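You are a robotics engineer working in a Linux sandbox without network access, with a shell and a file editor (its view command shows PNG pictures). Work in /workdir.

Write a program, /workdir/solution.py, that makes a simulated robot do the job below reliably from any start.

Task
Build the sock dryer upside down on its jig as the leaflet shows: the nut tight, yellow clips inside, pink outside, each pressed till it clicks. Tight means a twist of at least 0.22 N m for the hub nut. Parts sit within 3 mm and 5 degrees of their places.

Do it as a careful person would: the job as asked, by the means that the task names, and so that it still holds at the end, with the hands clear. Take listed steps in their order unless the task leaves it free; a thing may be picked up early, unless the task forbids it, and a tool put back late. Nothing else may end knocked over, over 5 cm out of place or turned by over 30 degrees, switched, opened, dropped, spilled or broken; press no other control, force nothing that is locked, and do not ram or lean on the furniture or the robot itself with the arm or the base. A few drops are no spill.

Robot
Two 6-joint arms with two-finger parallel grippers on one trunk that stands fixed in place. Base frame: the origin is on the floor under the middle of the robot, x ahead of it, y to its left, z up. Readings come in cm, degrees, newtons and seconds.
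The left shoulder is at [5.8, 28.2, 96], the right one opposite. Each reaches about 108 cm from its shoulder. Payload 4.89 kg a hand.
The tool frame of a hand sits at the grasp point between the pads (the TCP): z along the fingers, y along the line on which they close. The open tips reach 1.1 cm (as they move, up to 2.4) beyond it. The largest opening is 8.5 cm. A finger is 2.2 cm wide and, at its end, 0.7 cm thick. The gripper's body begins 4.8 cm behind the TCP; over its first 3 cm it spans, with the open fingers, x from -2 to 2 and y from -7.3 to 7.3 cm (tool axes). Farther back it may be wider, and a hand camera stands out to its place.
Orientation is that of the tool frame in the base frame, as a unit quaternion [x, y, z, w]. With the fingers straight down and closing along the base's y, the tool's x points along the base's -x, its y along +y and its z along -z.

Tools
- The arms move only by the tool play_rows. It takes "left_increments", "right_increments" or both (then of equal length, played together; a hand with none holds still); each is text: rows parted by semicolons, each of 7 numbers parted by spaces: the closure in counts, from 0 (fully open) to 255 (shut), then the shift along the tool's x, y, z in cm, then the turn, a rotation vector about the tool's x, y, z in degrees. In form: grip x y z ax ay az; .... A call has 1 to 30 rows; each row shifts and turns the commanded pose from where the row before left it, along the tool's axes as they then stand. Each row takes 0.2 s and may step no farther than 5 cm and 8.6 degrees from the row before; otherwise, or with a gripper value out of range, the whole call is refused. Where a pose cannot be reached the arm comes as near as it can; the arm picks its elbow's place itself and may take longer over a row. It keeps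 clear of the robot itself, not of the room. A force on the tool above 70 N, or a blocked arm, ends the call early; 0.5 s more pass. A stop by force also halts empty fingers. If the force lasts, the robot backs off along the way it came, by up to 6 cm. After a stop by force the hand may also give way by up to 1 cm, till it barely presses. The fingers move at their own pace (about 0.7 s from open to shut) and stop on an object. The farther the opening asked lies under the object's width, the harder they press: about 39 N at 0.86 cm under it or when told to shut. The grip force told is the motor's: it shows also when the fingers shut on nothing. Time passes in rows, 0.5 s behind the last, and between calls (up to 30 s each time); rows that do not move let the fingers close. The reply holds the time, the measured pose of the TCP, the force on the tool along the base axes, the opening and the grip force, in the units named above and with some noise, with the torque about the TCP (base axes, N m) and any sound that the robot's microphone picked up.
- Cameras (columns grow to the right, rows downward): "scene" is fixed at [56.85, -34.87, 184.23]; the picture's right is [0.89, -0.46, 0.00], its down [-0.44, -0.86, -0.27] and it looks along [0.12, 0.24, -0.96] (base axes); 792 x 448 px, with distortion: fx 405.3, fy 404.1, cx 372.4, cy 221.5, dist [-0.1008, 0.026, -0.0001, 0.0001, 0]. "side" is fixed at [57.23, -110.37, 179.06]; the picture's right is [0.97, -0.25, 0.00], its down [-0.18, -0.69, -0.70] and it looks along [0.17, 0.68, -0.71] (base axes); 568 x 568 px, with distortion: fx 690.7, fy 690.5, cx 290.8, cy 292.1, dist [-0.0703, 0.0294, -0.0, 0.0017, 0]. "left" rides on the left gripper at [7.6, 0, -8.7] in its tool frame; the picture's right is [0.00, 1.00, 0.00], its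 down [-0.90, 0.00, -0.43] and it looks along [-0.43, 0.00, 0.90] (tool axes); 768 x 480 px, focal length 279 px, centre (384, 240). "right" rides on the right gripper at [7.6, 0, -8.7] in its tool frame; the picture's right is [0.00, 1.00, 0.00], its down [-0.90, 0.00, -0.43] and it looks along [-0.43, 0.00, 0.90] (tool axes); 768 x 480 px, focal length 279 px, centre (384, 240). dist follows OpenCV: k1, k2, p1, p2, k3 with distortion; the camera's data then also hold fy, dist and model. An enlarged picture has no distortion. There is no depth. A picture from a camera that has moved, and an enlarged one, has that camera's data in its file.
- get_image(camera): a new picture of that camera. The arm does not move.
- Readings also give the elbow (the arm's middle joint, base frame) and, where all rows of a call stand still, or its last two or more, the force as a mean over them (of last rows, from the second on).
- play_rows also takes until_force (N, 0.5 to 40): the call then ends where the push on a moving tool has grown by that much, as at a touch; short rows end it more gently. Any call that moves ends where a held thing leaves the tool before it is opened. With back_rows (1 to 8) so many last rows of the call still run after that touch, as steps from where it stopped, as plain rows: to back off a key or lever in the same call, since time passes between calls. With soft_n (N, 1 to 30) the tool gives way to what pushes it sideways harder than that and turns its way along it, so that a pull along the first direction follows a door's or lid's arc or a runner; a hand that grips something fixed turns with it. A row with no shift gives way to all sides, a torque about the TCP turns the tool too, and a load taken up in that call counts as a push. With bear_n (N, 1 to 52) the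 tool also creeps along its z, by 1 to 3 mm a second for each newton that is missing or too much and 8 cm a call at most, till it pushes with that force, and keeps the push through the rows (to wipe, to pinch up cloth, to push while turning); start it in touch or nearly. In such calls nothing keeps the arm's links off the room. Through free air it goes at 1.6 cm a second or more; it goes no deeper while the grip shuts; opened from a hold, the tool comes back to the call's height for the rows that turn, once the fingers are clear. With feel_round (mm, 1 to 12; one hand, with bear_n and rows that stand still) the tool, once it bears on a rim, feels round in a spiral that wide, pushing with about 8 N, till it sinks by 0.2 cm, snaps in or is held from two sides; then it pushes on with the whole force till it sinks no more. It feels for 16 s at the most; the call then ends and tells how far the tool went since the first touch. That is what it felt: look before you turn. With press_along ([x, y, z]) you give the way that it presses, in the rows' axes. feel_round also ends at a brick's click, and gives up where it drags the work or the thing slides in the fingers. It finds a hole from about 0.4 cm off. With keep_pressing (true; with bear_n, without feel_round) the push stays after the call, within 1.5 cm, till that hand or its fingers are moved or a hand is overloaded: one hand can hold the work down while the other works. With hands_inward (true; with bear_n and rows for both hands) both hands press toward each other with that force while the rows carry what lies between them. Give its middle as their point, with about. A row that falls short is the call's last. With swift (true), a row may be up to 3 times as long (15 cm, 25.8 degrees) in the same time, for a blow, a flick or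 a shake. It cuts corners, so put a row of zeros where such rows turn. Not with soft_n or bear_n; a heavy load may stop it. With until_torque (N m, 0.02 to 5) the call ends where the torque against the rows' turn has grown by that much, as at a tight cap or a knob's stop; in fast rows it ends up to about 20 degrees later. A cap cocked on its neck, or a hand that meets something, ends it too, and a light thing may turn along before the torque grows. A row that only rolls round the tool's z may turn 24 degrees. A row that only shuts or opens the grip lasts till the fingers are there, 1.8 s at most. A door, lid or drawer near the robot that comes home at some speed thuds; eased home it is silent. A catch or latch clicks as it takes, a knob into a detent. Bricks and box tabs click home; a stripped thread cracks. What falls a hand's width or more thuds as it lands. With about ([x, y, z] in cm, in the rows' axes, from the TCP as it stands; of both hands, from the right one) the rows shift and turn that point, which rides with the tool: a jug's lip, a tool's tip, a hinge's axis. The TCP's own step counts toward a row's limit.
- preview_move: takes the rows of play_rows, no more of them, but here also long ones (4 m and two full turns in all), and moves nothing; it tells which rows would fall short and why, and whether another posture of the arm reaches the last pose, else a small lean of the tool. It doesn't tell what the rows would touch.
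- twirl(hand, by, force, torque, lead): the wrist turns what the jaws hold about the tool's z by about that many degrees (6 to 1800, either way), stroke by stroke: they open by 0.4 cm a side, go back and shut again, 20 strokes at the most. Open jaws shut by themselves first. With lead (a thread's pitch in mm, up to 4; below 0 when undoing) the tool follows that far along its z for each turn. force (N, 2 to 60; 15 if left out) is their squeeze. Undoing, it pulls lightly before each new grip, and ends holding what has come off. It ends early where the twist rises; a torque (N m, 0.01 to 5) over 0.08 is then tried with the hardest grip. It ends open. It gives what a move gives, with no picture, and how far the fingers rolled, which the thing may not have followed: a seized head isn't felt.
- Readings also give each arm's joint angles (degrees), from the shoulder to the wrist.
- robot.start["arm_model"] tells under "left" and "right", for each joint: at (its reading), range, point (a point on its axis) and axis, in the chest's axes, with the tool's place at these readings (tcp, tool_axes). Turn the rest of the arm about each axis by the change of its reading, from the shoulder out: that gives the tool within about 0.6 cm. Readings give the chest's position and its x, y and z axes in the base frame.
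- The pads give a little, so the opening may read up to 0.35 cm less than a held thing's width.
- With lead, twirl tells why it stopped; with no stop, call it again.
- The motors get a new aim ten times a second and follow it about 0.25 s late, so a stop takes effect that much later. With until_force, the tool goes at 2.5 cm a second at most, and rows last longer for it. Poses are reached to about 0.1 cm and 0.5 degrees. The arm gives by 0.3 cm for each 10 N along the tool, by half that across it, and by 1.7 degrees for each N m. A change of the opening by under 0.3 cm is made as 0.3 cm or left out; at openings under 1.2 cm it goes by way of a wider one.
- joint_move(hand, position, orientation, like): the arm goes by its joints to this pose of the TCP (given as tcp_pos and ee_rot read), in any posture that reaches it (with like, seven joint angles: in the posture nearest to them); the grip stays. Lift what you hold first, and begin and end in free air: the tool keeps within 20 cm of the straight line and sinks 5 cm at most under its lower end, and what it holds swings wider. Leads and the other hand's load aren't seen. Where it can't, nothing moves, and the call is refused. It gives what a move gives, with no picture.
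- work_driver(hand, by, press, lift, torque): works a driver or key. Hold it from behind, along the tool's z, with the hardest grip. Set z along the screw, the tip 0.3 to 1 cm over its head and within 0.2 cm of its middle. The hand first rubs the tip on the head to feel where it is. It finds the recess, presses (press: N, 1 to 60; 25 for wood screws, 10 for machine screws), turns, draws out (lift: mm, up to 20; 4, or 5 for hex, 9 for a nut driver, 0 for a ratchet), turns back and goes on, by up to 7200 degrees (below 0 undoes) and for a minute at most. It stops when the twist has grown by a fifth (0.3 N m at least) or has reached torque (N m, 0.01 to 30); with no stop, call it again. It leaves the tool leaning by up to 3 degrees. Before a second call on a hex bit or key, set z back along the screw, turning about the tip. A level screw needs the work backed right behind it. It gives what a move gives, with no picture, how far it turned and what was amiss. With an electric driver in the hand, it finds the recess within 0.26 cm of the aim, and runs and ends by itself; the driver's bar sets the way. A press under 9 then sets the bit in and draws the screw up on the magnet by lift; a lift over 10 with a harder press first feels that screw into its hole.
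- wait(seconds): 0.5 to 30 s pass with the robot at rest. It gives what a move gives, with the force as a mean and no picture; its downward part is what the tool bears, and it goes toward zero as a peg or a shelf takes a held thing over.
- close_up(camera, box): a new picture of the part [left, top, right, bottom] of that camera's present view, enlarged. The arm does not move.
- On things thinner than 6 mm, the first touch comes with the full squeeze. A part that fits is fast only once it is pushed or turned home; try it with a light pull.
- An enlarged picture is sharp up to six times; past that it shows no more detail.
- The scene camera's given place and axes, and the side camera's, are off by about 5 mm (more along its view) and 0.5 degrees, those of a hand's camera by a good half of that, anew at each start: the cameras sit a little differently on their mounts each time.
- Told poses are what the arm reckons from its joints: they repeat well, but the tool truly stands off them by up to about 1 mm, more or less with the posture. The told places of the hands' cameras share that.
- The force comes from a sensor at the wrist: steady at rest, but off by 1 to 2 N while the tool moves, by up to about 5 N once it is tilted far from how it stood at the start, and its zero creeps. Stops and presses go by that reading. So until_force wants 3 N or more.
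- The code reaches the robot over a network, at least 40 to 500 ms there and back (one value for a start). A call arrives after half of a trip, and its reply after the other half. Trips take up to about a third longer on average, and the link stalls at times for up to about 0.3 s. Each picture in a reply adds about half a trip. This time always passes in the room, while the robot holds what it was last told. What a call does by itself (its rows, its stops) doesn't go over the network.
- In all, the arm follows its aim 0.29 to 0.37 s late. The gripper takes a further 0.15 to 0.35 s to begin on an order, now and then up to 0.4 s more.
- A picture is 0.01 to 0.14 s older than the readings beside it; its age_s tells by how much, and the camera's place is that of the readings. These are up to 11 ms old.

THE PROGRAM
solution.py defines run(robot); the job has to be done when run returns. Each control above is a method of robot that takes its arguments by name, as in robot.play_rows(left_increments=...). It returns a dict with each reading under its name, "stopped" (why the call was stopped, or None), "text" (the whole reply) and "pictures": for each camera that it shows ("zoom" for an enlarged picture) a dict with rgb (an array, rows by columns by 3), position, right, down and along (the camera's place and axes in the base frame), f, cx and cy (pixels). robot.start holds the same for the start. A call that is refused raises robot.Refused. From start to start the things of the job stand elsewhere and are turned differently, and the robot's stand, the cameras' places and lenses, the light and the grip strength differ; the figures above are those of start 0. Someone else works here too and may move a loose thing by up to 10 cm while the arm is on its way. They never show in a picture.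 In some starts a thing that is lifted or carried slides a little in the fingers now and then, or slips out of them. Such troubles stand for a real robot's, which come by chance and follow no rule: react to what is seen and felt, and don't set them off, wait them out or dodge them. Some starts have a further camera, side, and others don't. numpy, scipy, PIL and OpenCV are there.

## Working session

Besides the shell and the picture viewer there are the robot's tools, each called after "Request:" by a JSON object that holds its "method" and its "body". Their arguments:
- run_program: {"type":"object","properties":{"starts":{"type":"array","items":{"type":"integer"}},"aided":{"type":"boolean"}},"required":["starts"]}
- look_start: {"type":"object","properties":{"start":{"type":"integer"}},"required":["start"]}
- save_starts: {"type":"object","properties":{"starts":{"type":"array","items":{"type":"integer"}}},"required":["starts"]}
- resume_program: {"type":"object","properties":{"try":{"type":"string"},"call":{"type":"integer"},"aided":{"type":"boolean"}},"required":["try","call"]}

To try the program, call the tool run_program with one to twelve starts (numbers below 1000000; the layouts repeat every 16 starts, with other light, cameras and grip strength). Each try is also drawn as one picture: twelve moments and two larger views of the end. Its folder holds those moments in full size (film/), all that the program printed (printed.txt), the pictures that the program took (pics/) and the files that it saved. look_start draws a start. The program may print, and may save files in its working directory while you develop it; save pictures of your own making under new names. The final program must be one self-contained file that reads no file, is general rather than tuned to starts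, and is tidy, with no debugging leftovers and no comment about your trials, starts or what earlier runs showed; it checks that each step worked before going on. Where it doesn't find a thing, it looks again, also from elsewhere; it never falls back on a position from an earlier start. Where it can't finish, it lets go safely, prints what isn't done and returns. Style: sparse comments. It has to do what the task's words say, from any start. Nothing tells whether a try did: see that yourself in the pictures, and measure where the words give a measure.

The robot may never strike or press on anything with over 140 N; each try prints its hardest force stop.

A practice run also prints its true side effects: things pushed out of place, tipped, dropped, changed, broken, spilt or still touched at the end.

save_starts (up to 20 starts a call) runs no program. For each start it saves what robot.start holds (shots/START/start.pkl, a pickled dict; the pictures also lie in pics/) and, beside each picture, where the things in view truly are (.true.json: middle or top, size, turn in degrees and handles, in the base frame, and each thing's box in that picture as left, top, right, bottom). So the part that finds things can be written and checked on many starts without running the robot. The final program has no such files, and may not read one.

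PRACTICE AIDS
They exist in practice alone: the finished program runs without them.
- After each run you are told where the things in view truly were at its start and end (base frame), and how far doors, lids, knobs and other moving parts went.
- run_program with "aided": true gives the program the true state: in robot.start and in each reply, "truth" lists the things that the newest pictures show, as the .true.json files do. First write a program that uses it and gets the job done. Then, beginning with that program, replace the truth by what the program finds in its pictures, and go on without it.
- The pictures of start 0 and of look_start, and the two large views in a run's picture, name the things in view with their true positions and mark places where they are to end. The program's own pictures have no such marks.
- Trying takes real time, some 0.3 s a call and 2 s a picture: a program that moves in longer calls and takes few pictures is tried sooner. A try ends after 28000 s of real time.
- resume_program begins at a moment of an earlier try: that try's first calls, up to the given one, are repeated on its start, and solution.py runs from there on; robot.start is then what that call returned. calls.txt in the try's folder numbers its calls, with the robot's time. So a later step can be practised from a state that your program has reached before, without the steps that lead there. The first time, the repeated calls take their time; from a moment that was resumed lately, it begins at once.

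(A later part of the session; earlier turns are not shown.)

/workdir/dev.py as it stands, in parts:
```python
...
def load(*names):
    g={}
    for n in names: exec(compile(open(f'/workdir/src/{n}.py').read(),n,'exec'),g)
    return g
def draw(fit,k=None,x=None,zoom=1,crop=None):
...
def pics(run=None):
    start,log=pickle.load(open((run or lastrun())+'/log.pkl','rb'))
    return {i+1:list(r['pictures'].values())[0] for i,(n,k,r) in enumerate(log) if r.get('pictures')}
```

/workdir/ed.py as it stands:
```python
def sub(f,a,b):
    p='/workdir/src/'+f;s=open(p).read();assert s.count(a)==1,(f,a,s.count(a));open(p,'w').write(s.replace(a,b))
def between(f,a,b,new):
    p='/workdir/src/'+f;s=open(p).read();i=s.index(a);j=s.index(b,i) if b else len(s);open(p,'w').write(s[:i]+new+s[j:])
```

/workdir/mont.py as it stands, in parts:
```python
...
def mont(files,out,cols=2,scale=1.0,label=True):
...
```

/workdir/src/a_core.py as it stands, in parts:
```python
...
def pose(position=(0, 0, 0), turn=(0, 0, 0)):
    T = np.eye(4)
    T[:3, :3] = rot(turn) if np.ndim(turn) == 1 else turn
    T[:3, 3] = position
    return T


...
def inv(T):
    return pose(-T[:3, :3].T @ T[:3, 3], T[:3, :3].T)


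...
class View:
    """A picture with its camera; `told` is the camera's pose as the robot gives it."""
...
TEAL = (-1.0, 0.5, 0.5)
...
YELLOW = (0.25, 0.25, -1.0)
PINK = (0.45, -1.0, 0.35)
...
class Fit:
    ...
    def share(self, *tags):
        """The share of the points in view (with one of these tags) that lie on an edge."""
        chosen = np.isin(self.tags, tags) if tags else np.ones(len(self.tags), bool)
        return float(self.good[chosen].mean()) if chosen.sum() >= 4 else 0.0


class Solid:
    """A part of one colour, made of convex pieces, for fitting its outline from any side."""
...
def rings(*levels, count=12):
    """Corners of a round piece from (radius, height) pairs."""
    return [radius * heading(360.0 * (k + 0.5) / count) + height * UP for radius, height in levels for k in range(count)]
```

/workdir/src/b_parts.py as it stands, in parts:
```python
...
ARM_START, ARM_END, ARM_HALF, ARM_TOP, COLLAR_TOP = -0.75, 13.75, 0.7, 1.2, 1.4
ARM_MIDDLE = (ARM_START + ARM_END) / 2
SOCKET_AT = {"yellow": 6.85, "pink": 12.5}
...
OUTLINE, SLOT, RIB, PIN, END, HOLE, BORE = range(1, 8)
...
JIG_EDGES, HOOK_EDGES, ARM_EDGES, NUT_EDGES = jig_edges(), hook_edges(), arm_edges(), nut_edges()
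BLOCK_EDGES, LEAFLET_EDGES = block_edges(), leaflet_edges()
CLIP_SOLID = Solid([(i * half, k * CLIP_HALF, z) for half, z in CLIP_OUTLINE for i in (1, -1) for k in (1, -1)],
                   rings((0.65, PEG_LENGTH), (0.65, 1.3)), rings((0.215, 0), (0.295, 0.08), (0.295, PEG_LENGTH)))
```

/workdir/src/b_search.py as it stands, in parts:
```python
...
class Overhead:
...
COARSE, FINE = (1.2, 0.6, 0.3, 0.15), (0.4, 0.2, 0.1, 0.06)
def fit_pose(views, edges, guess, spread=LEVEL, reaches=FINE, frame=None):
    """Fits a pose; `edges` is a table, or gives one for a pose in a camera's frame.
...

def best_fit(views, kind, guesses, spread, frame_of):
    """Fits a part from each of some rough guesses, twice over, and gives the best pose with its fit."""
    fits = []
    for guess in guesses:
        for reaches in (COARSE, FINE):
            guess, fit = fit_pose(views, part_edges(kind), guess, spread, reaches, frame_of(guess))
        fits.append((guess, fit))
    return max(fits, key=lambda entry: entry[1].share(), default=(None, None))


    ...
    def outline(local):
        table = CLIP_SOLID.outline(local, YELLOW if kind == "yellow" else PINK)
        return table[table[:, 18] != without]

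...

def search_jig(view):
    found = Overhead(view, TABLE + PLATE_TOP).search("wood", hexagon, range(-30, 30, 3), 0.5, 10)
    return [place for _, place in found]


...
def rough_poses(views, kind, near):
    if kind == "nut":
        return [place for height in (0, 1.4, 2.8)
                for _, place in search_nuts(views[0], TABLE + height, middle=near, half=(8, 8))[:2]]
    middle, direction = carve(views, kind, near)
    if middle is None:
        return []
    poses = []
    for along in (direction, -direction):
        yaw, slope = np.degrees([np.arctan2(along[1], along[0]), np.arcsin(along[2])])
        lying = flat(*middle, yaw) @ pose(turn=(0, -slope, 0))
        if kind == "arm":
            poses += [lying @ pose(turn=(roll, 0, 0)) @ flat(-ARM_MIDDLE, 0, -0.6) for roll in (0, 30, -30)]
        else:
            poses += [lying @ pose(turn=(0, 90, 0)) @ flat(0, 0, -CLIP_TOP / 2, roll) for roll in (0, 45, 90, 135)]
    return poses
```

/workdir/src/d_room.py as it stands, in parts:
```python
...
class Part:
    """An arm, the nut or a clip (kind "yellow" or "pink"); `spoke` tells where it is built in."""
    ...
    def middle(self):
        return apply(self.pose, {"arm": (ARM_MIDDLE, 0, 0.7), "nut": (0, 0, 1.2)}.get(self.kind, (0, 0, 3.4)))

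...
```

```bash
cd /workdir; cat src/g_job.py; cat ed.py sm.sh last.sh dev.py
```

```text
# ---------------------------------------------------------------- the job

NUT_TORQUE, NUT_PITCH = 0.42, 0.2
PRESS_LIMIT = 52.0
OFF_SLOT, OFF_RIB, HUB_PLAY = 0.9, 0.22, 0.7


class Job(Lookout):
    def __init__(self, robot):
        super().__init__(robot)
        self.tight = self.straight = False

    # ---- picking up and putting down

    def choose(self, parts, goals_for):
        options = []
        for part in parts:
            for hand in self.hands:
                cost, grip, goal = best_grip(self.room(part), hand.side, part, goals_for(hand))
                options.append((cost + 1.5 * (distance(hand.pose, hand.rest) < 1), part, hand, grip, goal))
        return min(options, key=lambda option: option[0])

    def plan(self, parts, spokes):
        """The part, hand, grip and goal for the plainest move into place, or else to a stand on the way there."""
        part, kind = parts[0], parts[0].kind

        def seats(hand):
            return [(seat, spoke) for spoke in spokes for seat in self.seats(kind, hand.jig, spoke)]

        cost, *choice = self.choose(parts, seats)
        goals = seats(self.hands[0])
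        for in_holes in ([True, False] if kind in SOCKET_AT else [False, False]):
            if cost == np.inf:
                places = self.free_holes(part) if in_holes else self.free_table(part, part.resting())
                goals = stepping_stones(self.room(part), part, places, goals)
                cost, *choice = self.choose(parts, lambda hand: goals)
        dbg("plan", kind, cost, choice[1].side, choice[2] is not None and (choice[2][:3, 3], choice[2][:3, 0], choice[2][:3, 2], choice[3][0][:3, 3], choice[3][1]))
        if cost == np.inf:
            raise Trouble(f"no grip for the {NAME[kind]}")
        return choice

    def next_move(self, kind, spokes):
        """Plans for a part that has fallen, if it can be had, or else for the others."""
        if not self.loose(kind):
            self.find_again(kind)
        others = [part for part in self.loose(kind) if not part.fallen]
        for part in self.loose(kind):
            try:
                if part.fallen:
                    return self.plan([part], spokes)
            except Trouble:
                if not others:
                    raise
        if kind not in SOCKET_AT:
            others = [min(others, key=lambda part: (part.middle()[1] > 0, part.middle()[0]))]
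            self.locate(others[0])
        return self.plan(others, spokes)

    def hover(self, hand, part, grip):
        hand.opening = OPENING[part.kind]
        self.go(hand, raised(part.pose @ grip, HOVER[part.kind]))
        self.measure(hand, part, (0.8,) + FINE)

    def reach_down(self, hand, T, kind):
        hand.move(raised(T, HOVER[kind] - 0.5))
        hand.move(T, until_force=5)
        if distance(hand.pose, T) > 0.35:
            raise Trouble(f"the fingers met something by the {NAME[kind]}")

    def pinch(self, hand, kind):
        hand.set_opening(SHUT)
        if not -0.4 < hand.width - HELD_WIDTH[kind] < 0.9:
            raise Trouble(f"the fingers missed the {NAME[kind]}")

    def pick(self, hand, part, grip):
        self.hover(hand, part, grip)
        self.reach_down(hand, part.pose @ grip, part.kind)
        self.measure(hand, part)
        self.pinch(hand, part.kind)
        hand.part, hand.held = part, inv(hand.pose) @ part.pose
        contact = apply(inv(hand.held), (0, 0, finger_reach(hand.width) - 0.6))
        hand.held[1, 3] -= apply(hand.held, contact * (part.kind == "arm", 0, 1))[1]
        if not hand.rise(1.5, step=0.75):
            raise Trouble(f"the {NAME[part.kind]} didn't come up")
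        if part.kind not in SOCKET_AT:
            self.measure_held(hand, [hand.look(apply(hand.pose @ hand.held, (3, 0, 0) if part.kind == "arm" else (0, 0, 2)), 12)])

    def let_go(self, hand, kind):
        hand.part = None
        hand.set_opening(OPENING[kind])
        hand.rise(HOVER[kind], step=1.5, settle=1)

    def offset(self, hand, place):
        """How far the held part is from a place, along the base axes."""
        if hand.is_empty():
            raise Trouble(f"the {NAME[hand.part.kind]} slipped out")
        return (hand.pose @ hand.held)[:3, 3] - place[:3, 3]

    def put_down(self, hand, place):
        part = hand.part
        self.go(hand, raised(place, 2) @ inv(hand.held))
        hand.move(raised(place, -0.2) @ inv(hand.held), until_force=4)
        part.pose, part.fallen = place, part.kind in SOCKET_AT
        self.let_go(hand, part.kind)

    def lower_into(self, hand, seat, rim):
        """Lowers the held part past a rim that high over its seat, stirring it where it catches. Returns whether it went in."""
        for height in (rim + 0.5, rim + 0.25):
            hand.move(raised(seat, height) @ inv(hand.held), settle=1)
        dbg("off", self.offset(hand, seat))
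        hand.free_force, hand.heard = hand.force, ""
        hand.move(raised(seat, -0.3) @ inv(hand.held), step=0.2, until_force=6)
        dbg("off", self.offset(hand, seat))
        for radius in (0.07, 0.13, 0.2, 0.3):
            if self.offset(hand, seat)[2] < 0.3:
                break
            middle = raised(seat, self.offset(hand, seat)[2]) @ inv(hand.held)
            hand.play([shifted(middle, radius * heading(angle)) for angle in range(0, 390, 30)] + [middle] * 2,
                      bear_n=4, press_along=(-hand.pose[2, :3]).round(3).tolist())
            dbg("stir", radius, self.offset(hand, seat))
        return self.offset(hand, seat)[2] < 0.45

    def insert(self, hand, place):
        """Brings a held arm or clip over its place, looks at both and lowers it in. Returns the place as seen."""
        kind = hand.part.kind
        for _ in range(3):
            self.go(hand, raised(place, 2.6 if kind == "arm" else 2) @ inv(hand.held))
            seat = self.aim_arm(hand, place) if kind == "arm" else self.aim_clip(hand, place)
            if self.lower_into(hand, seat, HUB_TOP - RIB_TOP if kind == "arm" else PEG_LENGTH):
                return seat
            hand.rise(1)
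        raise Trouble(f"the {NAME[kind]} doesn't go into its place")

    # ---- arms

    def add_arm(self):
        part, hand, grip, (place, spoke) = self.next_move("arm", [spoke for spoke in SPOKES if spoke not in self.built("arm")])
        self.pick(hand, part, grip)
        if spoke is None:
            return self.put_down(hand, place)
        part.pose = seat = self.insert(hand, place)
        part.fallen = False
        self.let_go(hand, "arm")
        self.measure(hand, part, (0.8,) + FINE)
        dbg("seated", (inv(seat) @ part.pose)[:3, 3], turn_between(seat, part.pose))
        if distance(part.pose, seat) > 0.3:
            raise self.lose(part)
        part.pose, part.spoke = self.jig @ inv(hand.jig) @ part.pose, spoke

    def aim_arm(self, hand, place):
        views = [hand.look(), hand.look(apply(place, (0.5, 0, 1.5)), 8)]
        self.measure_held(hand, views)
        return self.measure_jig(hand, views) @ inv(hand.jig) @ place

    # ---- the nut

    def add_nut(self):
        part, hand, grip, (place, spoke) = self.next_move("nut", [0])
        self.pick(hand, part, grip)
        if spoke is None:
            return self.put_down(hand, place)
        self.go(hand, raised(place, 2.8) @ inv(hand.held))
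        self.measure_held(hand, [hand.look(apply(place, (0, 0, 2)), 10)])
        for height in (1.9, 1.6):
            hand.move(raised(place, height) @ inv(hand.held), settle=1)
        hand.move(raised(place, 0.6) @ inv(hand.held), step=0.2, until_force=4)
        dbg("off", self.offset(hand, place))
        part.pose, hand.part = hand.pose @ hand.held, None
        self.twirl(hand, 400)
        part.spoke, part.fallen = 0, False
        self.let_go(hand, "nut")

    def twirl(self, hand, by):
        """Runs the nut down. Returns whether the twist rose."""
        hand.read(self.robot.twirl(hand=hand.side, by=by, lead=10 * NUT_PITCH, force=15, torque=0.08))
        hand.opening = OPENING["nut"]
        return "rose" in hand.text

    def turn_nut(self):
        part = self.built("nut")[0]
        hand = min(self.hands, key=lambda hand: distance(hand.pose, part.pose))
        seat = self.seats("nut", hand.jig, 0)[0]
        grip = min((grip for cost, grip in GRIPS["nut"] if cost == 0), key=lambda grip: abs(posture(hand.side, seat @ grip)[1] + 40))
        hand.opening = OPENING["nut"]
        self.go(hand, raised(seat @ grip, HOVER["nut"]))
        place, fit = fit_pose([hand.look(apply(seat, (0, 0, 1)), 10)], NUT_EDGES, raised(seat, part.pose[2, 3] - seat[2, 3]),
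                              (0.06, 0.06, 1, 1, 1, 0.05), (0.8,) + FINE)
        dbg("nut", fit.x, fit.share(), place[:3, 3] - seat[:3, 3], truth_of(self.robot, "nut", place))
        part.pose, height = place, max(0.0, place[2, 3] - seat[2, 3])
        self.reach_down(hand, raised(seat @ grip, height), "nut")
        if height > 0.12 and not self.twirl(hand, 720):
            part.pose = raised(seat, max(0.0, height - 2 * NUT_PITCH))
        else:
            hand.move(seat @ grip, until_force=5)
            self.tighten(hand)
            part.pose = seat
        self.let_go(hand, "nut")

    def tighten(self, hand):
        """Turns on slowly with the hardest grip till the wrist feels the twist."""
        hand.wait()
        rest, peak, twist = hand.torque[2], 0.0, 0.0
        self.pinch(hand, "nut")
        while peak < NUT_TORQUE and posture(hand.side, hand.pose)[1] < ROLL_LIMIT - 20:
            hand.play([hand.pose @ pose(turn=(0, 0, 2.5 if twist > 0.08 else 8))])
            twist = hand.torque[2] - rest
            peak = max(peak, twist)
        dbg("tight", peak)
        self.tight = peak > 0.32

    # ---- clips

    def add_clip(self, kind):
        spoke = max((spoke for spoke in SPOKES if spoke not in self.built(kind)),
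                    key=lambda spoke: self.seats(kind, self.jig, spoke)[0][0, 3])
        part, hand, grip, (place, spoke) = self.next_move(kind, [spoke])
        self.pick(hand, part, grip)
        if lean_of(place) > 45:
            return self.put_down(hand, place)
        place = self.insert(hand, place)
        clicked = spoke is not None and self.press(hand)
        part.pose, part.fallen = place, False
        self.let_go(hand, kind)
        self.measure(hand, part)
        if clicked:
            part.spoke = spoke
        elif spoke is not None:
            raise Trouble(f"the {NAME[kind]} doesn't click")

    def aim_clip(self, hand, place):
        views = [hand.look(), hand.look(apply(place, (0, 0, 4.5)), 12)]
        self.measure_held(hand, [self.hide_parts(view, {hand.part.kind}, but=hand.part) for view in views][1:])
        return self.measure_hole(hand, [self.hide_parts(view, SOCKET_AT) for view in views], place)

    def press(self, hand):
        """Presses straight down, harder step by step. Returns whether the clip clicked."""
        top = hand.pose[2, 3]
        while "snap" not in hand.heard and hand.push()[2] < PRESS_LIMIT and top - hand.pose[2, 3] < 0.8:
            side = 0.7 * hand.push()[:2] / STIFFNESS[:2]
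            hand.play([shifted(hand.pose, (*side, -0.6 if hand.push()[2] < 10 else -0.3))] * 2)
        dbg("pressed", hand.push(), top - hand.pose[2, 3], hand.heard)
        hand.ease()
        return "snap" in hand.heard

    def straighten(self):
        """Checks the finished dryer, and swings the arm that is farthest out of line."""
        hub, swings = self.measure_dryer()
        misses = {spoke: apply(inv(self.jig @ flat(0, 0, 0, spoke)), clip.middle())[1] for spoke, clip in self.built("pink").items()}
        dbg("misses", np.array([misses[s] for s in SPOKES]))
        spoke = max(SPOKES, key=lambda spoke: abs(swings[spoke]))
        if abs(swings[spoke]) > OFF_SLOT:
            way = -np.sign(swings[spoke])
            return self.swing(spoke, way * max(0.2, HUB_PLAY - way * hub) - swings[spoke])
        spoke = max(SPOKES, key=lambda spoke: abs(misses[spoke]))
        if abs(misses[spoke]) > OFF_RIB:
            return self.swing(spoke, -np.degrees(misses[spoke] / SOCKET_AT["pink"]))
        self.straight = True

    def swing(self, spoke, turn):
        """Turns an arm about its pin by its pink clip; the hub goes along as far as its play allows."""
        arm, clip = self.built("arm")[spoke], self.built("pink")[spoke]
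        _, _, hand, grip, _ = self.choose([clip], lambda hand: [(clip.pose, spoke)])
        if grip is None:
            raise Trouble("no grip for a built clip")
        self.hover(hand, clip, grip)
        self.reach_down(hand, clip.pose @ grip, "pink")
        self.pinch(hand, "pink")
        motion = arm.pose @ flat(0, 0, 0, turn) @ inv(arm.pose)
        hand.move(motion @ hand.pose, step=0.1, settle=2, until_force=12)
        clip.pose = motion @ clip.pose
        self.let_go(hand, "pink")

    # ---- the whole job

    def recover(self):
        """Frees the hands, and brings the list of loose parts up to date."""
        for hand in self.hands:
            hand.wait()
            if hand.part and not hand.is_empty():
                self.lay_down(hand)
            if hand.part:
                hand.part.pose, part, hand.part = hand.pose @ hand.held, hand.part, None
                self.lose(part)
                checkpoint(self)
                hand.opening = OPENING[part.kind]
                self.find_again(part.kind)
            elif hand.pose[2, 3] < TABLE + 9:
                hand.set_opening(max(hand.width + 0.8, 2.4) if hand.opening == SHUT else hand.opening)
                hand.rise(4)
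        self.list_parts(self.scene())
        for kind in list(self.last_seen):
            if len(self.of_kind(kind)) < COUNT[kind]:
                self.find_again(kind)
        self.last_seen.clear()

    def lay_down(self, hand):
        """Lowers what the hand holds onto a free place, however it sits in the fingers."""
        part = hand.part
        part.pose = hand.pose @ hand.held
        places = self.free_table(part, np.eye(4) if lean_of(part.pose) < 45 and part.kind in SOCKET_AT else part.resting())
        _, goal = best_goal(self.room(part), hand.side, part, inv(hand.held), [(place, None) for place in places])
        self.go(hand, raised(goal[0], 4) @ inv(hand.held))
        hand.move(raised(goal[0], -1.5) @ inv(hand.held), until_force=4)
        hand.set_opening(OPENING[part.kind])
        hand.held = inv(raised(hand.pose, HOVER[part.kind])) @ hand.pose @ hand.held
        hand.rise(HOVER[part.kind], step=1.5)

    def repeat(self, step, done, limit):
        troubled = False
        for _ in range(limit):
            if done():
                return
            try:
                if troubled:
                    self.recover()
                troubled = False
                step()
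                checkpoint(self)
            except Trouble as trouble:
                print(f"Trouble: {trouble}.")
                dbg("TROUBLE", trouble)
                troubled = True
        if not done():
            raise Trouble("too many tries")

    def build(self):
        self.repeat(self.add_arm, lambda: len(self.built("arm")) == 6, 16)
        self.repeat(self.add_nut, lambda: self.built("nut"), 6)
        self.repeat(self.turn_nut, lambda: self.tight, 8)
        for kind in SOCKET_AT:
            self.repeat(lambda: self.add_clip(kind), lambda: len(self.built(kind)) == 6, 16)
        self.repeat(self.straighten, lambda: self.straight, 12)
        for hand in self.hands:
            self.park(hand)
def sub(f,a,b):
    p='/workdir/src/'+f;s=open(p).read();assert s.count(a)==1,(f,a,s.count(a));open(p,'w').write(s.replace(a,b))
def between(f,a,b,new):
    p='/workdir/src/'+f;s=open(p).read();i=s.index(a);j=s.index(b,i) if b else len(s);open(p,'w').write(s[:i]+new+s[j:])
#!/bin/bash
# summary of runs
for d in "$@"; do echo "== $d: $(tail -1 $d/printed.txt | cut -c1-100) snaps $(grep -c 'heard: snap' $d/log.txt | awk '{print $1/2}') grip $(grep -m1 -A3 '^held' $d/log.txt | grep -o 'w 1[.0-9]* [.0-9]*' | head -1)"
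grep "TROUBLE\|Error\|^tight\|left the tool" $d/log.txt | cut -c1-130
echo "stirs: $(grep '^stir' $d/log.txt | awk '{print $2}' | sort | uniq -c | tr -s ' \n' ' ') press: $(grep '^pressed' $d/log.txt | sed 's/\].*//' | awk '{printf "%d ", $NF}')"
grep "^dryer" $d/log.txt | sed 's/\].*//' | cut -c1-100
done
#!/bin/bash
cd /workdir; cut -c1-${1:-200} $(ls -d runs/* | tail -1)/log.txt; python3 - <<'F'
from dev import *
from mont import mont
P=pics()
if P: mont([np.ascontiguousarray(p['rgb'][...,::-1]) for p in list(P.values())[-9:]],'v/a.png',3,.6,label=False)
F
import pickle,sys,glob
import numpy as np,cv2
def load(*names):
    g={}
    for n in names: exec(compile(open(f'/workdir/src/{n}.py').read(),n,'exec'),g)
    return g
def draw(fit,k=None,x=None,zoom=1,crop=None):
    from types import SimpleNamespace
    ims={};o=0
    for (view,edges,place),(pts,found,normal) in zip(fit.items,fit.matches):
        if id(view) not in ims: ims[id(view)]=cv2.resize(np.ascontiguousarray(view.rgb[...,::-1].astype('u1')),None,fx=zoom,fy=zoom,interpolation=cv2.INTER_CUBIC)
        im=ims[id(view)];T=place(fit.x);uv=view.pixels(pts@T[:3,:3].T+T[:3,3])
        for i,p in enumerate(uv):
            c=(0,255,0) if fit.good[o+i] else (0,0,255)
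            cv2.circle(im,tuple(np.round(((p+.5)*zoom-.5)*16).astype(int)),16,c,-1,cv2.LINE_AA,4)
        o+=len(uv)
    return list(ims.values())
np.set_printoptions(suppress=True,linewidth=160)
def shapefit(G,mk,model,names,x,spread,fixed=(),its=4,reach=(.15,.08)):
    Fit,find_edges,apply=G['Fit'],G['find_edges'],G['apply']
    x0=np.array(x,float);x=x0.copy();spread=np.array(spread,float);names=dict(names)
    for it in range(its):
        E0=model(**names);items=mk(E0);rc=reach[min(it,len(reach)-1)]
        rows=[find_edges(v,p(x),E0,rc) for v,_,p in items]
        def err(x,E): return np.concatenate([np.sum((v.pixels(apply(p(x),E[r[0],:3]))-r[1])*r[2],1) for (v,_,p),r in zip(items,rows)])
        sc=np.concatenate([v.focal[0]/apply(p(x),E0[r[0],:3])[:,2] for (v,_,p),r in zip(items,rows)])
        for k in range(4):
            E=model(**names);e0=err(x,E)
            J=[(err(x+1e-3*u,E)-e0)/1e-3 for u in np.eye(len(x))]+[(err(x,model(**{**names,n:names[n]+1e-5}))-e0)/1e-5 for n in names]
            lim=np.maximum(.6,sc*rc*.6**(k+1))
            J=np.array(J).T;w=np.concatenate([r[3]>5 for r in rows])/(1+(e0/lim)**2)**2/np.maximum(lim,1)**2*4
            pr=np.r_[spread**-2,[1e10 if n in fixed else 1 for n in names]]
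            d=-np.linalg.solve(J.T@(J*w[:,None])+np.diag(pr),J.T@(w*e0)+np.r_[(x-x0)/spread**2,np.zeros(len(names))]);x=x+d[:len(x)]
            for n,dd in zip(names,d[len(x):]):names[n]+=dd
    f=Fit(mk(model(**names)),x,spread,(.06,))
    return x,{k:round(float(v),3) for k,v in names.items()},f
def lastrun(): return sorted(glob.glob('/workdir/runs/*'))[-1]
def pics(run=None):
    start,log=pickle.load(open((run or lastrun())+'/log.pkl','rb'))
    return {i+1:list(r['pictures'].values())[0] for i,(n,k,r) in enumerate(log) if r.get('pictures')}
```

```bash
cd /workdir; ls runs | tail -8; cat t3.py; cat runs/022*/log.txt | cut -c1-200 | tail -30; ls runs/022*/pics; ls runs/020_start4/ runs/020_start4/pics | head -60
```

```text
018_start0
019_start9
020_start1
020_start2
020_start3
020_start4
021_start3
022_start4
def main(robot):
    job=restore(robot,STATE)
    hand=job.hands[1];spot=np.array([67.8,-42.6,74.7])
    for aside in ((16,0),(-4,0),(9,0)):
        job.look_at(hand,spot,16,aside)
   #1 get_image scene
   #2 play_ r t 93.6 [83.8, -42.74, 89.67] F [-0.9, -0.3, 0.2] M [0.03, -0.11, 0.0] w 0.0 37.7  
   #3 close_up right
   #4 play_ r t 95.8 [63.81, -42.64, 89.67] F [0.4, -0.5, 0.0] M [0.08, 0.06, 0.0] w 0.0 37.8  
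   #5 close_up right
   #6 play_ r t 97.6 [76.89, -42.72, 89.74] F [-0.1, -1.4, -0.2] M [0.2, -0.02, 0.0] w 0.0 38.4  
   #7 close_up right
065_scene.json
065_scene.png
067_zoom.json
067_zoom.png
070_zoom.json
070_zoom.png
072_zoom.json
072_zoom.png
runs/020_start4/:
calls.txt
film
film.png
log.pkl
log.txt
pics
printed.txt
solution.py
state_158.pkl
state_178.pkl
state_188.pkl
state_20.pkl
state_218.pkl
state_237.pkl
state_40.pkl
state_51.pkl

runs/020_start4/pics:
000_left.json
000_left.png
000_right.json
000_right.png
000_scene.json
000_scene.png
000_side.json
000_side.png
003_scene.json
003_scene.png
006_left.json
006_left.png
008_left.json
008_left.png
011_left.json
011_left.png
013_left.json
013_left.png
017_right.json
017_right.png
020_right.json
020_right.png
022_right.json
022_right.png
025_right.json
025_right.png
027_zoom.json
027_zoom.png
030_zoom.json
030_zoom.png
033_zoom.json
033_zoom.png
037_zoom.json
037_zoom.png
041_right.json
041_right.png
042_zoom.json
042_zoom.png
049_zoom.json
049_zoom.png
052_zoom.json
```

```bash
cd /workdir; grep -v '^   #' runs/020_start4/log.txt | cut -c1-220 | head -90; cat mont.py
```

```text
calib [ 0.087 -0.143 -0.512  0.116 -0.268  0.215  0.943 -0.442 -0.114] 0.964 0.998 0.992 0.816
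calib [ 0.388  0.366 -0.015  0.236  0.054  0.14   0.77  -0.408 -0.031] 0.96 0.991 0.996 0.793
fixtures [78.379  0.955 73.993] (array([101.283,   0.199]), 10.862762916520818) [(array([ 82.988, -30.467]), 89.8033354507296), (array([83.073, 32.374]), 89.53808135853555)]
  listed arm [ 83.601 -17.829  74.699] 21.018 1.988
  listed arm [70.388 23.276 74.699] 69.373 1.981
  listed arm [ 68.604 -42.328  74.699] 95.12 1.961
  listed arm [73.489 39.498 74.698] 73.685 1.958
  listed arm [ 64.373 -24.56   74.7  ] 109.24 1.917
  listed nut [106.86   34.259  75.2  ] 0.022 1.894
  listed arm [93.511 43.144 74.7  ] 171.936 1.782
checkpoint 20
locate arm [(array([ 66.331, -30.751]), 109, [0.88, 1.0, 0.05, 0.12]), (array([ 62.014, -18.49 ]), -71, [0.88, 1.0, 1.0, 0.65])]
plan arm 3.081 right (array([4.   , 0.   , 2.559]), array([-1.,  0.,  0.]), array([ 0.,  0., -1.]), array([76.212,  2.135, 75.593]), 150)
measure arm [ 0.004 -0.017 -0.008  0.014  0.005 -0.037] 0.97 169 T:est-true [-0.02 -0.04 -0.02] yaw 0.4 tilt 0.0/0
measure arm [ 0.    -0.012  0.011  0.005  0.002  0.001] 1.0 122 T:est-true [-0.02 -0.05 -0.01] yaw 0.4 tilt 0.0/0
held arm [-0.015 -0.016  0.021  0.011  0.367 -0.251] 0.991 108 T:est-true [-0.11 -0.07  0.02] yaw 0.1 tilt 0.4/0
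held arm [ 0.01   0.008 -0.003  0.15   0.003  0.028] 0.81 163 T:est-true [-0.07  0.03 -0.  ] yaw 0.2 tilt 0.4/1
jig [ 0.01   0.033  0.018 -0.033 -0.006  0.022] [1.0, 0.66, 0.81, 0.69]
off [-0.005  0.01   1.41 ]
off [0.084 0.03  0.049]
measure arm [-0.045  0.035 -0.012 -0.008 -0.015  0.102] 0.9 170 T:est-true [-0.06  0.04 -0.  ] yaw 0.2 tilt 0.0/0
seated [ 0.057 -0.019 -0.011] [-0.     0.017  0.102]
checkpoint 40
locate arm [(array([ 69.019, -48.948]), 95, [0.82, 1.0, 1.0, 0.57]), (array([ 67.83 , -36.006]), -85, [0.82, 1.0, 0.15, 0.03])]
plan arm 4.451 right (array([4.   , 0.   , 2.559]), array([-1.,  0.,  0.]), array([ 0.,  0., -1.]), array([78.21 , -1.312, 75.593]), -90)
measure arm [-0.029  0.027 -0.004 -0.015 -0.002  0.009] 0.941 170 T:est-true [-0.1   0.05 -0.02] yaw 0.3 tilt 0.0/0
measure arm [ 0.02  -0.013  0.008 -0.006 -0.001  0.002] 1.0 120 T:est-true [-0.09  0.04 -0.01] yaw 0.3 tilt 0.0/0
TROUBLE the arm didn't come up
checkpoint 51
spots arm [ 68.458 -42.443  74.   ] [array([ 67.766, -42.592,  75.5  ])]
inspect arm [ 67.766 -42.592  75.5  ] (array([[  0.185,   0.982,   0.03 ,  66.484],
       [ -0.983,   0.185,   0.01 , -36.278],
       [  0.005,  -0.031,   0.999,  74.165]]), 0.46345029239766083, 684, 'T:est-true [-0.09 -0.06  0.2 ] yaw -0.3 tilt 1.8/90')
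spots arm None [array([ 67.931, -42.212,  75.5  ])]
spots arm [68.379  0.951 73.994] [array([ 67.483, -39.719,  75.5  ])]
spots arm [90.379  0.96  73.991] []
spots arm [68.367 28.951 73.993] []
spots arm [90.367 28.96  73.99 ] []
spots arm [ 68.391 -27.049  73.995] [array([ 67.787, -42.232,  75.5  ])]
spots arm [ 90.391 -27.04   73.992] []
spots arm [68.358 50.951 73.993] []
spots arm [90.358 50.96  73.99 ] []
spots arm [ 68.4   -49.049  73.995] [array([ 67.743, -42.692,  75.5  ])]
spots arm [ 90.4   -49.04   73.992] []
TROUBLE no arm in sight
  listed arm [ 68.087 -42.533  74.7  ] 101.041 1.702
locate arm [(array([ 69.167, -48.949]), 102, [0.27, 0.5, 0.0, 0.0]), (array([ 66.527, -36.22 ]), -78, [0.27, 0.5, 0.0, 0.03])]
TROUBLE the arm isn't where it was
spots arm [ 68.087 -42.533  74.   ] [array([ 67.759, -42.633,  75.5  ])]
inspect arm [ 67.759 -42.633  75.5  ] (array([[  0.186,   0.982,   0.033,  66.493],
       [ -0.983,   0.186,   0.001, -36.278],
       [ -0.005,  -0.033,   0.999,  74.22 ]]), 0.49122807017543857, 684, 'T:est-true [-0.08 -0.06  0.19] yaw -0.3 tilt 1.9/90')
spots arm None [array([ 67.924, -42.155,  75.5  ])]
spots arm [68.379  0.951 73.994] [array([ 67.356, -38.789,  75.5  ])]
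inspect arm [ 67.356 -38.789  75.5  ] (array([[ -0.185,  -0.94 ,   0.288,  68.76 ],
       [  0.983,  -0.177,   0.053, -49.138],
       [  0.001,   0.293,   0.956,  73.934]]), 0.36988304093567254, 684, 'T:est-true [-0.04 -0.11 -0.09] yaw -0.3 tilt 17.0/90')
spots arm [90.379  0.96  73.991] []
spots arm [68.367 28.951 73.993] []
spots arm [90.367 28.96  73.99 ] []
spots arm [ 68.391 -27.049  73.995] [array([ 67.789, -42.269,  75.5  ])]
spots arm [ 90.391 -27.04   73.992] []
spots arm [68.358 50.951 73.993] []
spots arm [90.358 50.96  73.99 ] []
spots arm [ 68.4   -49.049  73.995] [array([ 67.725, -42.734,  75.5  ])]
spots arm [ 90.4   -49.04   73.992] []
TROUBLE no arm in sight
locate arm [(array([ 77.75 , -20.033]), 21, [0.99, 0.0, 0.45, 0.5]), (array([ 89.46 , -15.508]), -159, [1.0, 1.0, 1.0, 0.7])]
plan arm 2.654 right (array([4.   , 0.   , 2.559]), array([-1.,  0.,  0.]), array([ 0.,  0., -1.]), array([78.21 , -1.312, 75.593]), -90)
measure arm [-0.051 -0.016 -0.001  0.005 -0.011 -0.017] 0.977 172 T:est-true [-0.15  0.03 -0.01] yaw 0.1 tilt 0.0/0
measure arm [-0.045 -0.023  0.014  0.002 -0.005  0.005] 0.992 122 T:est-true [-0.2   0.01  0.01] yaw 0.1 tilt 0.0/0
held arm [-0.197  0.015  0.018 -0.249  0.48  -0.035] 1.0 101 T:est-true [-0.17  0.03  0.02] yaw 0.1 tilt 0.5/0
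held arm [-0.001  0.     0.013 -0.034  0.009 -0.015] 0.928 167 T:est-true [-0.09 -0.08 -0.  ] yaw -0.0 tilt 0.3/1
jig [-0.039  0.019  0.013 -0.014 -0.099 -0.024] [0.94, 0.41, 0.78, 0.58]
off [0.023 0.038 1.291]
off [0.08  0.042 0.075]
measure arm [-0.084  0.002  0.002  0.009  0.    -0.065] 0.919 172 T:est-true [-0.11  0.01  0.01] yaw 0.0 tilt 0.1/0
seated [-0.002 -0.076  0.003] [-0.     0.009 -0.066]
checkpoint 158
locate arm [(array([68.036, 17.272]), 69, [0.8, 1.0, 1.0, 0.57]), (array([72.595, 29.452]), -111, [0.8, 1.0, 0.15, 0.07])]
plan arm 1.938 left (array([4.   , 0.   , 2.559]), array([-1.,  0.,  0.]), array([ 0.,  0., -1.]), array([78.378,  3.255, 75.593]), 90)
measure arm [ 0.021  0.006  0.004 -0.008  0.003  0.008] 1.0 172 T:est-true [ 0.14 -0.03 -0.01] yaw 0.5 tilt 0.0/0
measure arm [-0.035  0.013  0.016 -0.002  0.001 -0.003] 1.0 132 T:est-true [ 0.1  -0.02  0.01] yaw 0.5 tilt 0.0/0
held arm [ 0.04  -0.005  0.034  0.106  0.016 -0.044] 1.0 106 T:est-true [ 0.08 -0.04  0.04] yaw 0.5 tilt 0.1/0
held arm [ 0.012 -0.002 -0.005  0.083 -0.091 -0.056] 0.982 163 T:est-true [ 0.12  0.02 -0.01] yaw -0.0 tilt 0.2/0
jig [-0.041 -0.005  0.004 -0.006 -0.027 -0.147] [0.54, 0.33, 0.87, 0.49]
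off [0.02  0.057 1.372]
off [0.016 0.059 0.033]
measure arm [ 0.069 -0.05   0.    -0.01  -0.     0.081] 0.948 172 T:est-true [ 0.12 -0.1  -0.  ] yaw -0.0 tilt 0.0/0
seated [-0.05  -0.078  0.002] [-0.     0.01   0.081]
import sys,cv2,numpy as np
def mont(files,out,cols=2,scale=1.0,label=True):
    ims=[cv2.imread(f) if isinstance(f,str) else f for f in files]
    ims=[cv2.resize(i,None,fx=scale,fy=scale,interpolation=cv2.INTER_AREA if scale<1 else cv2.INTER_CUBIC) for i in ims]
    h=max(i.shape[0] for i in ims); w=max(i.shape[1] for i in ims)
    rows=(len(ims)+cols-1)//cols
    M=np.zeros((rows*h,cols*w,3),np.uint8)
    for k,i in enumerate(ims):
        r,c=divmod(k,cols); M[r*h:r*h+i.shape[0],c*w:c*w+i.shape[1]]=i
        if label: cv2.putText(M,files[k][-32:] if isinstance(files[k],str) else str(k),(c*w+3,r*h+14),0,0.45,(0,255,255),1)
    cv2.imwrite(out,M)
if __name__=='__main__':
    mont(sys.argv[4:],sys.argv[1],int(sys.argv[2]),float(sys.argv[3]))
```

```bash
cd /workdir; grep '^   #' runs/020_start4/log.txt | sed -n 44,66p | cut -c1-260; python3 - <<'F'
from dev import *
from mont import mont
P=pics('runs/020_start4');Q=pics('runs/022_start4')
print(list(P)[:40])
L=[P[k] for k in P if 52<=k<=62]+[Q[5],Q[7]]
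mont([np.ascontiguousarray(p['rgb'][...,::-1]) for p in L],'v/a.png',2,1,label=False)
F
```

```text
   #44 close_up right
   #45 play_ r t 82.4 [68.72, -44.96, 79.05] F [0.3, 0.0, 0.2] M [0.01, 0.05, 0.02] w 2.36 0.1  
   #46 play_ r t 84.1 [68.62, -44.96, 76.53] F [0.4, -0.3, 1.0] M [0.04, 0.05, 0.0] w 2.36 0.2 {'until_force': 5} 
   #47 close_up right
   #48 play_ r t 85.9 [68.62, -44.96, 76.52] F [0.6, -0.3, 1.1] M [0.05, 0.09, 0.0] w 1.4 47.3  
   #49 play_ r t 87.2 [68.67, -44.94, 78.03] F [0.4, -0.3, -0.3] M [0.05, 0.06, -0.01] w 0.0 37.2  ['stopped in row 2 (right hand): the held thing left the tool; the commanded pose is now the measured one']
   #50 wait r t 88.3 [68.67, -44.94, 78.01] F [0.3, -0.3, -0.6] M [0.05, 0.04, -0.01] w 0.0 37.8 {'seconds': 0.5} 
   #51 wait r t 89.4 [68.67, -44.94, 78.01] F [0.5, -0.4, -0.5] M [0.06, 0.06, -0.02] w 0.0 37.8 {'seconds': 0.5} 
   #52 play_ r t 93.5 [71.89, -42.48, 89.01] F [-0.2, -1.4, 0.0] M [0.18, -0.03, 0.01] w 2.4 0.0  
   #53 get_image right
   #54 play_ r t 95.3 [76.72, -42.65, 90.5] F [-0.6, -1.1, 0.1] M [0.15, -0.07, 0.0] w 2.4 0.1  
   #55 close_up right
   #56 play_ r t 96.9 [69.8, -50.59, 90.51] F [0.0, 0.4, 0.4] M [-0.05, 0.01, 0.0] w 2.4 0.0  
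   #57 close_up right
   #58 play_ r t 98.8 [69.83, -34.65, 90.48] F [0.1, -0.6, 0.0] M [0.09, 0.01, 0.0] w 2.4 0.0  
   #59 close_up right
   #60 play_ r t 102.9 [40.12, -37.97, 103.96] F [0.8, -0.6, -0.2] M [0.09, 0.11, -0.01] w 2.4 0.0  
   #61 get_image scene
   #62 play_ l t 107.5 [71.18, -0.96, 88.95] F [-0.4, 0.0, 0.1] M [0.01, -0.04, 0.01] w 8.52 0.0  
   #63 get_image left
   #64 play_ l t 110.0 [89.85, 1.25, 89.38] F [-2.0, -2.4, 0.8] M [0.31, -0.21, 0.12] w 8.52 0.1  
   #65 get_image left
   #66 play_ l t 113.2 [71.57, 28.19, 88.97] F [-0.2, -0.7, 0.6] M [0.1, -0.03, 0.02] w 8.52 0.1  
[3, 5, 7, 9, 11, 14, 16, 18, 20, 22, 24, 27, 30, 33, 34, 40, 42, 44, 47, 53, 55, 57, 59, 61, 63, 65, 67, 69, 72, 74, 77, 79, 82, 84, 88, 90, 94, 96, 98, 100]
```

View /workdir/v/a.png

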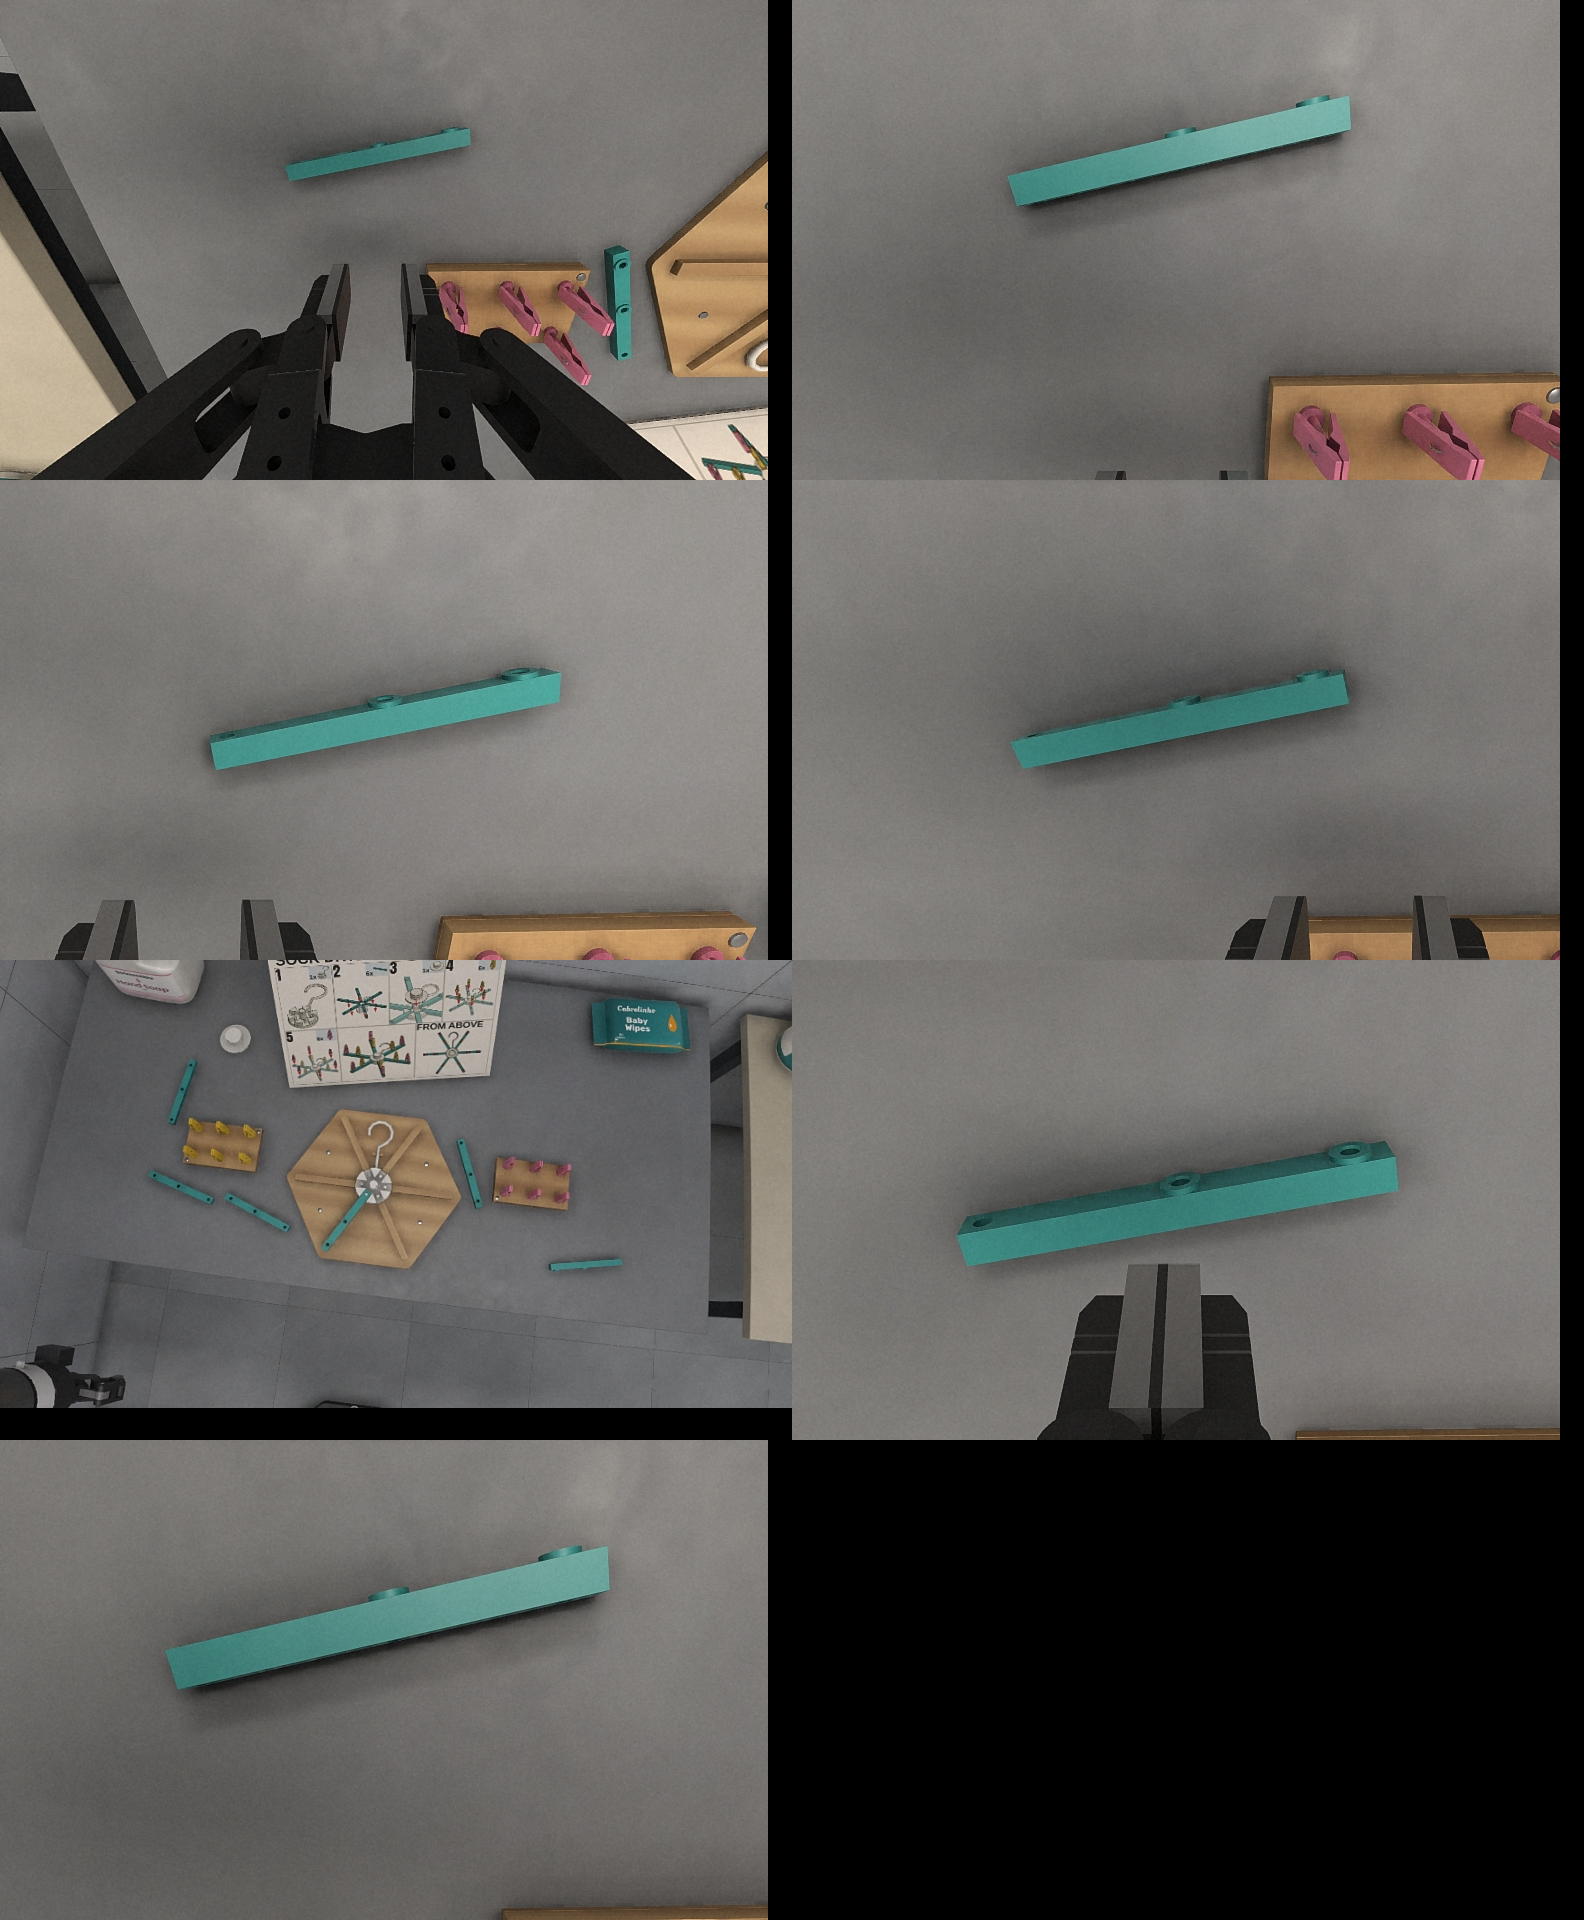

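```bash
cd /workdir; cp -r src src_bak3; python3 - <<'F'
from ed import *
sub('b_parts.py','''CLIP_SOLID = Solid(''','''ARM_SOLID = Solid([(x, y, z) for x in (ARM_START, ARM_END) for y in (-ARM_HALF, ARM_HALF) for z in (0, ARM_TOP)],
                  *(np.add(rings((0.65, ARM_TOP), (0.65, COLLAR_TOP)), (x, 0, 0)) for x in SOCKET_AT.values()))
CLIP_SOLID = Solid(''')
between('b_search.py','def best_fit','def search_jig','''def best_fit(views, edges, guesses, spread, frame_of):
    """Fits a part from each of some rough guesses, twice over, and gives the best pose with its fit."""
    fits = []
    for guess in guesses:
        for reaches in (COARSE, FINE):
            guess, fit = fit_pose(views, edges, guess, spread, reaches, frame_of(guess))
        fits.append((guess, fit))
    return max(fits, key=lambda entry: np.sum(entry[1].good - 0.5), default=(None, None))


def arm_outline(local):
    """An arm's outline from any side, with the holes that face the camera."""
    eye = inv(local)[:3, 3] - (ARM_MIDDLE, 0, 0.6)
    above = eye[2] / np.linalg.norm(eye)
    holes = ARM_EDGES[np.isin(ARM_EDGES[:, 18], (HOLE, BORE) if above > 0.4 else (HOLE,) if above < -0.4 else ())]
    holes[:, 2] *= above > 0
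    return np.vstack([ARM_SOLID.outline(local, TEAL), holes])


def part_edges(kind, without=None):
    def arm(local):
        _, side, height = inv(local)[:3, 3]
        return ARM_EDGES if height > abs(side) else arm_outline(local)

    def clip(local):
        table = CLIP_SOLID.outline(local, YELLOW if kind == "yellow" else PINK)
        return table[table[:, 18] != without]

    return {"arm": arm, "nut": NUT_EDGES}.get(kind, clip)


''')
sub('b_search.py','for roll in (0, 30, -30)]','for roll in range(0, 360, 45)]')
F
cat > ta.py <<'F'
from dev import *
from mont import mont
import time
G=load('a_core','b_parts','b_search','c_hand','d_room','e_world');globals().update(G)
st=pickle.load(open('runs/020_start4/state_51.pkl','rb'))
P=pics('runs/020_start4');c=st['hands'][1]['correction']
views=[View(P[k],c) for k in (55,57,59)]
t=time.time()
gs=rough_poses(views,'arm',np.array([67.8,-42.6,75]))
for g in gs:
    p,f=best_fit(views,arm_outline,[g],(1,1,1,15,15,15),lambda g:pose(Part('arm',g).middle()))
    print(p[:3,0].round(2),p[:3,2].round(2),Part('arm',p).middle().round(2),np.sum(f.good-.5),round(f.share(),2),len(f.good))
p,f=best_fit(views,arm_outline,gs,(1,1,1,15,15,15),lambda g:pose(Part('arm',g).middle()))
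print(time.time()-t)
mont(draw(f),'v/a.png',2,1,label=False)
F
python3 ta.py
```

```text
[ 0.19 -0.98 -0.03] [-0.14 -0.05  0.99] [ 67.87 -42.59  74.49] -27.0 0.47 850
[ 0.19 -0.98  0.  ] [-0.98 -0.18  0.11] [ 67.66 -42.66  74.72] 94.5 0.64 689
[ 0.19 -0.98 -0.  ] [-0.98 -0.19  0.02] [ 67.7  -42.64  74.77] 180.5 0.76 697
[ 0.19 -0.98 -0.  ] [-0.96 -0.18 -0.2 ] [ 67.83 -42.63  74.7 ] -32.5 0.45 705
[ 0.18 -0.98  0.  ] [-0.04 -0.01 -1.  ] [ 67.71 -42.66  74.69] 23.0 0.53 732
[ 0.19 -0.98  0.  ] [ 0.98  0.18 -0.11] [ 67.86 -42.63  74.7 ] 48.0 0.57 682
[ 0.19 -0.98 -0.  ] [ 0.98  0.19 -0.02] [ 67.9  -42.61  74.76] 176.0 0.75 692
[ 0.19 -0.98  0.  ] [0.96 0.18 0.2 ] [ 68.02 -42.59  74.74] -52.5 0.42 699
[-0.19  0.98  0.01] [-0.14 -0.04  0.99] [ 67.89 -42.6   74.41] 6.5 0.51 851
[-0.19  0.98  0.  ] [0.96 0.18 0.2 ] [ 68.02 -42.59  74.74] -57.0 0.42 702
[-0.19  0.98  0.  ] [ 0.98  0.19 -0.02] [ 67.9  -42.61  74.77] 164.0 0.74 696
[-0.19  0.98 -0.  ] [ 0.98  0.18 -0.11] [ 67.86 -42.63  74.69] 50.0 0.57 684
[-0.19  0.98  0.02] [ 0.14  0.04 -0.99] [ 67.91 -42.59  74.25] 53.5 0.57 733
[-0.19  0.98  0.  ] [-0.96 -0.18 -0.21] [ 67.83 -42.62  74.7 ] -11.0 0.48 704
[-0.19  0.98  0.  ] [-0.98 -0.19  0.02] [ 67.7  -42.65  74.76] 270.0 0.89 698
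[-0.19  0.98 -0.  ] [-0.98 -0.19  0.  ] [ 67.73 -42.65  74.64] 190.0 0.78 690
2.065284252166748
```

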